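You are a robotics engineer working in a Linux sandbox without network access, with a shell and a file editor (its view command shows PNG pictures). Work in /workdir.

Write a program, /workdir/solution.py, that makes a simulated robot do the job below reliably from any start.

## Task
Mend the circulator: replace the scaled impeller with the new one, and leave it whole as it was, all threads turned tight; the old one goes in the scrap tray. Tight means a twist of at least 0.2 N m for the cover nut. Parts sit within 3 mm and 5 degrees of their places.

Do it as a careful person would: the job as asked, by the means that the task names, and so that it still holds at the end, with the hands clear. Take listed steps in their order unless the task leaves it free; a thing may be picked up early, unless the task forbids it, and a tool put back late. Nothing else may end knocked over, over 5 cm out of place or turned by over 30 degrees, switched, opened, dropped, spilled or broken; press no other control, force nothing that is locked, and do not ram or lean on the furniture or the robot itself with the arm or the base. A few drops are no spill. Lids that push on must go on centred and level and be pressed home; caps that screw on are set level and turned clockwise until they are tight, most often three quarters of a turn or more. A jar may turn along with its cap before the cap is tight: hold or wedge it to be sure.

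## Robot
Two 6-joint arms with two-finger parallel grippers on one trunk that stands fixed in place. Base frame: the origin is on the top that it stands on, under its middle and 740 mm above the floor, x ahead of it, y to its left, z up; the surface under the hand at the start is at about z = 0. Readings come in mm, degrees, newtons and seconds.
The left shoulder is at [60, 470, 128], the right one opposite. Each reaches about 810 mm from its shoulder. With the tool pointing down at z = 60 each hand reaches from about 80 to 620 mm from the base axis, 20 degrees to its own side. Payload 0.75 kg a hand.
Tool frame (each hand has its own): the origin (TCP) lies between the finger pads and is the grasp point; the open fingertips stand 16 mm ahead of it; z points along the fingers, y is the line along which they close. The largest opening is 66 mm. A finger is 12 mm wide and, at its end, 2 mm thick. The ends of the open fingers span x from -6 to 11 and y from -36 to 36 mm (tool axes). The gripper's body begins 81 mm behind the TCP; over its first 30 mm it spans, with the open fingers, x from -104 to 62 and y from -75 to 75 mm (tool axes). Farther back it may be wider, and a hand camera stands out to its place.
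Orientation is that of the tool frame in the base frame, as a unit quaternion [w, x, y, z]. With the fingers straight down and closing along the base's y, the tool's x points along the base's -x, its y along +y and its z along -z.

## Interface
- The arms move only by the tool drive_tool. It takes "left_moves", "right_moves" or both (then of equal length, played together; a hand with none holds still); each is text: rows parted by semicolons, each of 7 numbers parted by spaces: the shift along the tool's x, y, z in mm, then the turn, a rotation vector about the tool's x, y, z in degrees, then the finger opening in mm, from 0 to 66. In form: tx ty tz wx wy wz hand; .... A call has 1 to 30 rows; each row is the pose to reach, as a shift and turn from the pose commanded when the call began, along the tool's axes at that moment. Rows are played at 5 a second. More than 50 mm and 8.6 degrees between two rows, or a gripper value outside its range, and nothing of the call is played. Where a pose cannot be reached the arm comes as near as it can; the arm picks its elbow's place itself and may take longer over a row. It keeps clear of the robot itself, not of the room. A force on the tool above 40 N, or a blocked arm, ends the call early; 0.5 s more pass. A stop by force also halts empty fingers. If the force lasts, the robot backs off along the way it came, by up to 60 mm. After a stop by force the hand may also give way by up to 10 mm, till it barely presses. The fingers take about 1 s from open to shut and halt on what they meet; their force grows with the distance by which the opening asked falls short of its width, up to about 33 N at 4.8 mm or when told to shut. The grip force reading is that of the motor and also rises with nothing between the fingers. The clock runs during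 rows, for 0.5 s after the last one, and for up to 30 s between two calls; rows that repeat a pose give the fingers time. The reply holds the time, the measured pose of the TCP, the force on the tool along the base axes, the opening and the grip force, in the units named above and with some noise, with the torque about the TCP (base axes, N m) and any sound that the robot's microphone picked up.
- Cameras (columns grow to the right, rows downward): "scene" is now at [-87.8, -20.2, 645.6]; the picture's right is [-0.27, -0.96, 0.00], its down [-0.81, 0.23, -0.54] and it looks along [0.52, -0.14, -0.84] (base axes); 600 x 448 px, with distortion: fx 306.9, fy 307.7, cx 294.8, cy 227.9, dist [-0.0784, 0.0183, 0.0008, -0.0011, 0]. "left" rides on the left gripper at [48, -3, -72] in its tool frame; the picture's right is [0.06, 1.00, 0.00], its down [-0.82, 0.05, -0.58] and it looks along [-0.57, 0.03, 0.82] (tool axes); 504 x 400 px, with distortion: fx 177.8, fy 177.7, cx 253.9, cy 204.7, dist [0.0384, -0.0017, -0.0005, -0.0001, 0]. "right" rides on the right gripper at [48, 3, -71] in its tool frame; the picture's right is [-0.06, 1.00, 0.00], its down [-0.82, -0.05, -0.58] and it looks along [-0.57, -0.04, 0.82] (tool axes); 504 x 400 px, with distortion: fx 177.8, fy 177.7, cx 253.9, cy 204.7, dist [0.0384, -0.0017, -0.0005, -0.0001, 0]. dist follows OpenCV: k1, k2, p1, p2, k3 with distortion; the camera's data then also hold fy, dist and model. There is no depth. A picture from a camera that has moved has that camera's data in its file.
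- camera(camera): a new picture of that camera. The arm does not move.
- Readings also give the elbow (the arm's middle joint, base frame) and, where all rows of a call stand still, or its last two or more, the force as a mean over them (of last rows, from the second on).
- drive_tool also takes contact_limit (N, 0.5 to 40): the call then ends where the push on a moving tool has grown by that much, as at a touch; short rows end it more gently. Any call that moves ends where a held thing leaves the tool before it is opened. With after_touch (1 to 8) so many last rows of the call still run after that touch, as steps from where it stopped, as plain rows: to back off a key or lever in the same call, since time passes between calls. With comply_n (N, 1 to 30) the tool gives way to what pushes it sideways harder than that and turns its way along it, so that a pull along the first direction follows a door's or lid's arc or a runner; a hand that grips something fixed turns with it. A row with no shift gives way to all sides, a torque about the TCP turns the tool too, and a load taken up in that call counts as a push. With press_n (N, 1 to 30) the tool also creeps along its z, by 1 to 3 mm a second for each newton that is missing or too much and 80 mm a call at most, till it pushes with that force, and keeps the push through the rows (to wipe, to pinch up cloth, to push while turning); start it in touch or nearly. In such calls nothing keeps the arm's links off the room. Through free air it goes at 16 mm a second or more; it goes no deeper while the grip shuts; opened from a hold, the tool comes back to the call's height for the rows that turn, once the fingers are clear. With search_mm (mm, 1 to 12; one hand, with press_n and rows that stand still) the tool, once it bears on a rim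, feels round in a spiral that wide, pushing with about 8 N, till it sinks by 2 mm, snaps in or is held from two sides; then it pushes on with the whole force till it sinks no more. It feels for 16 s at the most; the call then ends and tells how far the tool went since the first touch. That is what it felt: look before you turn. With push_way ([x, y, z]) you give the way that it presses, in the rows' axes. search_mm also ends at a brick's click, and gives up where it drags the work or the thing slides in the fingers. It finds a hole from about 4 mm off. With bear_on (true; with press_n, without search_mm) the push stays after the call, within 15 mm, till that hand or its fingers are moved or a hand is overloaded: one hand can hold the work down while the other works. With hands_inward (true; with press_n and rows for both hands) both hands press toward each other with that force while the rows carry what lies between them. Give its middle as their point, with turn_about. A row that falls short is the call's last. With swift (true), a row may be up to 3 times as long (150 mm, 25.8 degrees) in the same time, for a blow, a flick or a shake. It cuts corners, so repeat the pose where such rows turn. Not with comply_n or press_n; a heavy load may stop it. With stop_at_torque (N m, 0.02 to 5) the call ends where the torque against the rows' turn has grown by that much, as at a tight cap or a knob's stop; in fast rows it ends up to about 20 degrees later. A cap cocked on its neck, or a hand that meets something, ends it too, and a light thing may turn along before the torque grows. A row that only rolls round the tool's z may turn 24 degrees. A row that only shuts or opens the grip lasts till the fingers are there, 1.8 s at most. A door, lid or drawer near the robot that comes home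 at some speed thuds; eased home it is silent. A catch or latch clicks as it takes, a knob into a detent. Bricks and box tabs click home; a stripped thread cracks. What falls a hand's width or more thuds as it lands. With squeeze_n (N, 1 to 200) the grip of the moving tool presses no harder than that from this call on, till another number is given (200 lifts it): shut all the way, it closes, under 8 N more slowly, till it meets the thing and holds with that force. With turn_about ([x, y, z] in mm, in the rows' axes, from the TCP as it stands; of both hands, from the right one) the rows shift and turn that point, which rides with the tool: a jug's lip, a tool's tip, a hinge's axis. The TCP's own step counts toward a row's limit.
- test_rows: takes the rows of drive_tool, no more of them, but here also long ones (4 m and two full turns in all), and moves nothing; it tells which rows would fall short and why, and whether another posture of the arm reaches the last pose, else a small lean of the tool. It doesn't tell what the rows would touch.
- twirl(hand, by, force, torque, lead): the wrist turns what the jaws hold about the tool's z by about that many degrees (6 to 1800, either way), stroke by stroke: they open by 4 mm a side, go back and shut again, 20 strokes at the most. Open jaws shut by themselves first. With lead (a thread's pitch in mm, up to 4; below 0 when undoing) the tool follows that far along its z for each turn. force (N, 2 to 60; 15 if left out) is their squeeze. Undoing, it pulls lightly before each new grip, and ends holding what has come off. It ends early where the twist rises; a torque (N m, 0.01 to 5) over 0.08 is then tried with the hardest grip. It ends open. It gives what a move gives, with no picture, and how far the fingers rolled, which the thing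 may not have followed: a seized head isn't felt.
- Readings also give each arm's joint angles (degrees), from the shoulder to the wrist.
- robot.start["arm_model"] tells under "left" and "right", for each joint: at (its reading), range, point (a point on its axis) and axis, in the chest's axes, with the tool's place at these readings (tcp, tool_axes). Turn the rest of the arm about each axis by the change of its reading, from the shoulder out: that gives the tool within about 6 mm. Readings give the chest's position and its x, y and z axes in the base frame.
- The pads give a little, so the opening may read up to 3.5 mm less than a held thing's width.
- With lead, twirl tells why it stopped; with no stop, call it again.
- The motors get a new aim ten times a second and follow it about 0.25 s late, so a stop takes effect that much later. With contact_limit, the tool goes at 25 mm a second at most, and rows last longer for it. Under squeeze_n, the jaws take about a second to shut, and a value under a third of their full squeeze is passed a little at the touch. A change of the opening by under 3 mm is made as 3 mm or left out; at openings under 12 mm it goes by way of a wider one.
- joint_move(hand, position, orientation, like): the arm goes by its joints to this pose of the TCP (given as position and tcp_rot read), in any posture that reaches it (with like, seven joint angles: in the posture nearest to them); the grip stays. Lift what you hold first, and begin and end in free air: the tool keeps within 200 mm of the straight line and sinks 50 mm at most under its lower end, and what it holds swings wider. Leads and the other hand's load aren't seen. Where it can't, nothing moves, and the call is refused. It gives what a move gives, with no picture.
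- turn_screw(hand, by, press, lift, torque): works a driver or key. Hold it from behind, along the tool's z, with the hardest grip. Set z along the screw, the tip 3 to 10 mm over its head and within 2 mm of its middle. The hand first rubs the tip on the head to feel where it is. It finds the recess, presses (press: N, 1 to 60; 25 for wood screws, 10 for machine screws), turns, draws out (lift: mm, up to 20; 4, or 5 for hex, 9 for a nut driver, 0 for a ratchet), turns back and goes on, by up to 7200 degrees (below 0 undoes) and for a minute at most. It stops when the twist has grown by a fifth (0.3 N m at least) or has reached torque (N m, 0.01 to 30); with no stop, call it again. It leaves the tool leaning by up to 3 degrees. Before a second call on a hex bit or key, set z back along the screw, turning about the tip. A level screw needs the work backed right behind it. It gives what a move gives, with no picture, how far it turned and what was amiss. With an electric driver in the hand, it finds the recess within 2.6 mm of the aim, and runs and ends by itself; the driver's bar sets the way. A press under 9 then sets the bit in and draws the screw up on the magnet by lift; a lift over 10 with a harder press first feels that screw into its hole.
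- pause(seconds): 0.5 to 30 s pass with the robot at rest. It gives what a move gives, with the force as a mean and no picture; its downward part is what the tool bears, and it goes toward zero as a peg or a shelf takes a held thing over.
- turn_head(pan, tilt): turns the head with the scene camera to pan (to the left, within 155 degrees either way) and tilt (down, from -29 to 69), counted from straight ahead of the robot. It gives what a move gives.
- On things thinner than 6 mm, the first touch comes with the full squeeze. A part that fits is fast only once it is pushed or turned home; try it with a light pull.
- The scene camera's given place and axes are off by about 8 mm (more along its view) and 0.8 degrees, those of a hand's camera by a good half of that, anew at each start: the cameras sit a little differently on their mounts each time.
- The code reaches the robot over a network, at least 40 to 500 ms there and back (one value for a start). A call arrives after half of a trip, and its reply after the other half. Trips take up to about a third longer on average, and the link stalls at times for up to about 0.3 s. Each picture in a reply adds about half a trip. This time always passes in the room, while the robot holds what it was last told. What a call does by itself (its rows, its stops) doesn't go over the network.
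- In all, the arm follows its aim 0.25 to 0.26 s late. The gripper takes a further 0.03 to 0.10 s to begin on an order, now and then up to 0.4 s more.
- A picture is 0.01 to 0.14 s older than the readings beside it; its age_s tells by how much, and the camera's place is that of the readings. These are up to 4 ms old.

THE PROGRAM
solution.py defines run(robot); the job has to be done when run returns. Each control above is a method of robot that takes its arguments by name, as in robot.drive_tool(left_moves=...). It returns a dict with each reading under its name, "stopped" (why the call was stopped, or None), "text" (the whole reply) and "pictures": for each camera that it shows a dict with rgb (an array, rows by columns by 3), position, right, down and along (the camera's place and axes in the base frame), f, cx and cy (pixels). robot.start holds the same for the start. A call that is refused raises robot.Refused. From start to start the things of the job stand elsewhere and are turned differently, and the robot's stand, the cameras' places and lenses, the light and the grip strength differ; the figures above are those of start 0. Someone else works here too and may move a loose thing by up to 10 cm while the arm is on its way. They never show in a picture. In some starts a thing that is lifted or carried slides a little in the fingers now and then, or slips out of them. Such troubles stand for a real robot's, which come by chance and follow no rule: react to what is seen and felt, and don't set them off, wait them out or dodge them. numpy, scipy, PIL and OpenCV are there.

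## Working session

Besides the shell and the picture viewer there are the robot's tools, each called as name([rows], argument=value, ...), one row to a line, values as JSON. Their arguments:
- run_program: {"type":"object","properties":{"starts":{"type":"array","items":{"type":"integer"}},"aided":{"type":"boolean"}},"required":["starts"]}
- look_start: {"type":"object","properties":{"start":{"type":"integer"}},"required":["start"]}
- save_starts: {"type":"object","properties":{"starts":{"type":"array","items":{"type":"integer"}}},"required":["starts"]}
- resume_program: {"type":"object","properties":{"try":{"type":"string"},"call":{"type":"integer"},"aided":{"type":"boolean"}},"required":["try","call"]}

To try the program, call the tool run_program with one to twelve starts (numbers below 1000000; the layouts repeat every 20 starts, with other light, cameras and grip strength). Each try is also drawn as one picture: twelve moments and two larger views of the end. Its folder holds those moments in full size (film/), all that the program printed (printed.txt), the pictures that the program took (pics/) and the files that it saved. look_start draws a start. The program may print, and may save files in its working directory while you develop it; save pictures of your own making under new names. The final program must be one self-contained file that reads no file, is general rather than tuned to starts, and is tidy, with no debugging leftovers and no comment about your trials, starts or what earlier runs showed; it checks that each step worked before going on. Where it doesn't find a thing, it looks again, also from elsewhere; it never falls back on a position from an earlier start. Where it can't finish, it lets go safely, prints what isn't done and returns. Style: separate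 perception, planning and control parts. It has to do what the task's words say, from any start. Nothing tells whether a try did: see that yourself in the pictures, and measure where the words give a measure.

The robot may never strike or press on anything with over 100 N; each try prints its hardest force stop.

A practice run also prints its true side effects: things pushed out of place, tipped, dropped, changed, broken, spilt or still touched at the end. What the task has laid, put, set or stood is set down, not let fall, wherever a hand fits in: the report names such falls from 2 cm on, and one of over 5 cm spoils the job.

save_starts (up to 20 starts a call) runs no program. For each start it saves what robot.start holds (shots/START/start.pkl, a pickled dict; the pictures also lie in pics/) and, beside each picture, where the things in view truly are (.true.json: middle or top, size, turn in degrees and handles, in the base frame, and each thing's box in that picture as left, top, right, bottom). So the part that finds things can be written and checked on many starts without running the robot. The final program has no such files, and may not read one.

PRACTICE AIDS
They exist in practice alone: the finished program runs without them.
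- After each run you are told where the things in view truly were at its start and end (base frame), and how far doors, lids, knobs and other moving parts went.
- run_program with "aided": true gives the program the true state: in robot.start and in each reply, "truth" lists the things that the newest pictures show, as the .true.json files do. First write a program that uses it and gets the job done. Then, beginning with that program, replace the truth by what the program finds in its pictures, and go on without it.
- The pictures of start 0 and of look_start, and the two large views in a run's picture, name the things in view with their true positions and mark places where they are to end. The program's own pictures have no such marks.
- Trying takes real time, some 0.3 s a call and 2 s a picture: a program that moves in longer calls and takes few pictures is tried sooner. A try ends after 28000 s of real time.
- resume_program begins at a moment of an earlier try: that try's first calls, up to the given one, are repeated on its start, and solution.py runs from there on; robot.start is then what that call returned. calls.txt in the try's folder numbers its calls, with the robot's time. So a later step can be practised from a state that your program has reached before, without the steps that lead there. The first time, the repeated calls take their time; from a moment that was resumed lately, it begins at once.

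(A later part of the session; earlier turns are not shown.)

View /workdir/tmp/m.png

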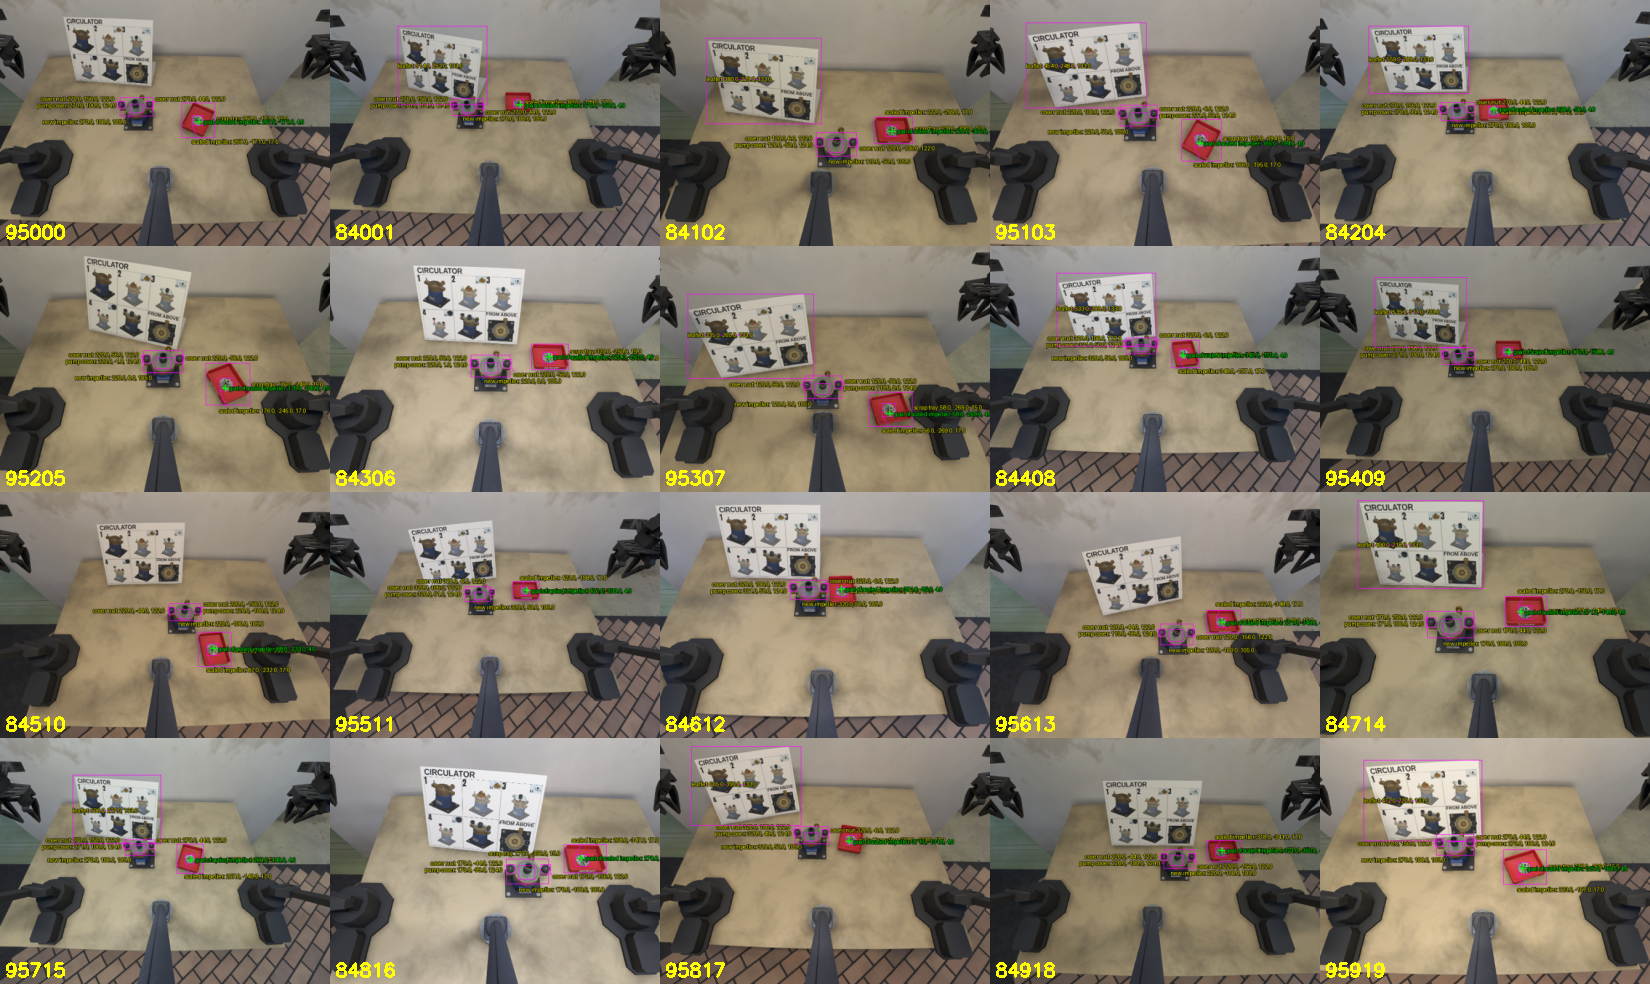

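```bash
cd /workdir; for d in 031_start84102 031_start84612 032_start95613; do echo $d; ls runs/$d/pics/*.png | xargs -n1 basename | sed 's/.png//;s/_left/L/;s/_right/R/;s/_scene/S/' | tr '\n' ' '; echo; done
```

```text
031_start84102
000L 000R 000S 003L 007R 009S 012R 016R 096S 098R 113R 117L 121L 192S 194L 207L 211R 228S 230R 250R 253R 269R 271R 285R 287R 290R 293R 303R 307R 328R 331R 334R 343R 346R 348R 361R 363R 386R 389R 391R 403R 406R 492R 497L 499L 510L 513L 530L 532L 616L 
031_start84612
000L 000R 000S 003L 007R 009S 012L 017L 088S 090L 107L 112L 169S 172L 186L 190L 213L 216L 235S 237L 256L 259L 276S 278L 295L 298R 301R 304R 315R 317R 333R 335R 338R 340R 350R 353R 355R 364S 366R 380R 385L 387L 399L 403L 426L 429L 431L 445L 448L 470L 473L 475L 486L 489L 557L 560L 562L 575L 580L 647L 
032_start95613
000L 000R 000S 003L 007R 009S 012R 016R 150S 152R 164R 167R 221S 223R 237R 241R 262S 264R 282R 285R 301R 303R 318R 320R 323R 325R 337R 339R 356R 360R 362R 377R 379R 399R 402R 404R 415R 417R 534R 537R 540R 550R 553R 555R 567R 570R 628R 
```

```bash
cd /workdir; python3 - <<'P'
import glob,cv2,numpy as np
rows=[]
for d,ns in (('031_start84102',(328,331,334,343,346,348)),('031_start84612',(317,333,335,338,340,350)),('032_start95613',(534,537,540,550,553,555))):
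    row=[]
    for n in ns:
        im=cv2.imread(glob.glob(f'/workdir/runs/{d}/pics/{n:03d}_*.png')[0])[:300,60:444]
        im=(255*(im/255.)**0.75).astype(np.uint8)
        row.append(cv2.putText(cv2.resize(im,(270,211),interpolation=cv2.INTER_AREA),f'{d[-5:]}:{n}',(5,205),0,0.5,(0,255,255),1))
    rows.append(np.hstack(row))
cv2.imwrite('/workdir/tmp/m.png',np.vstack(rows))
P
```

```text
(no output)
```

View /workdir/tmp/m.png

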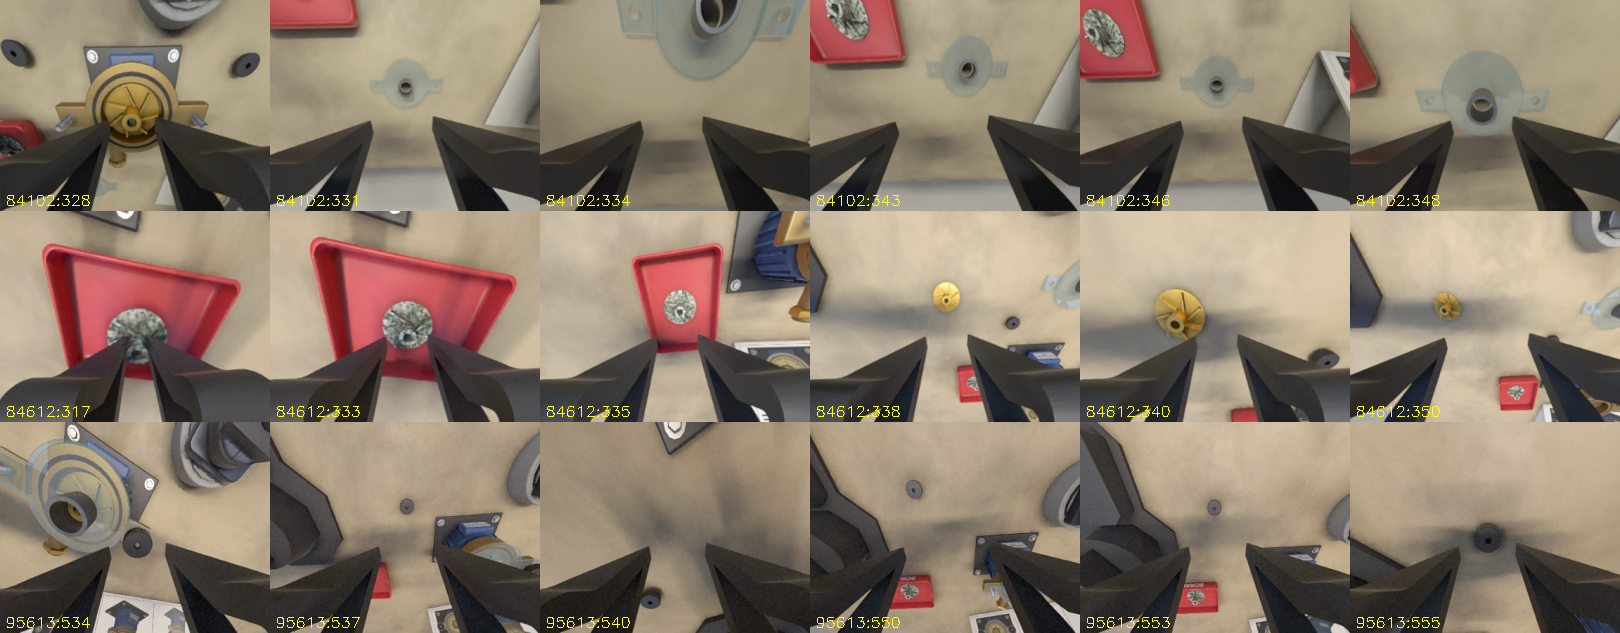

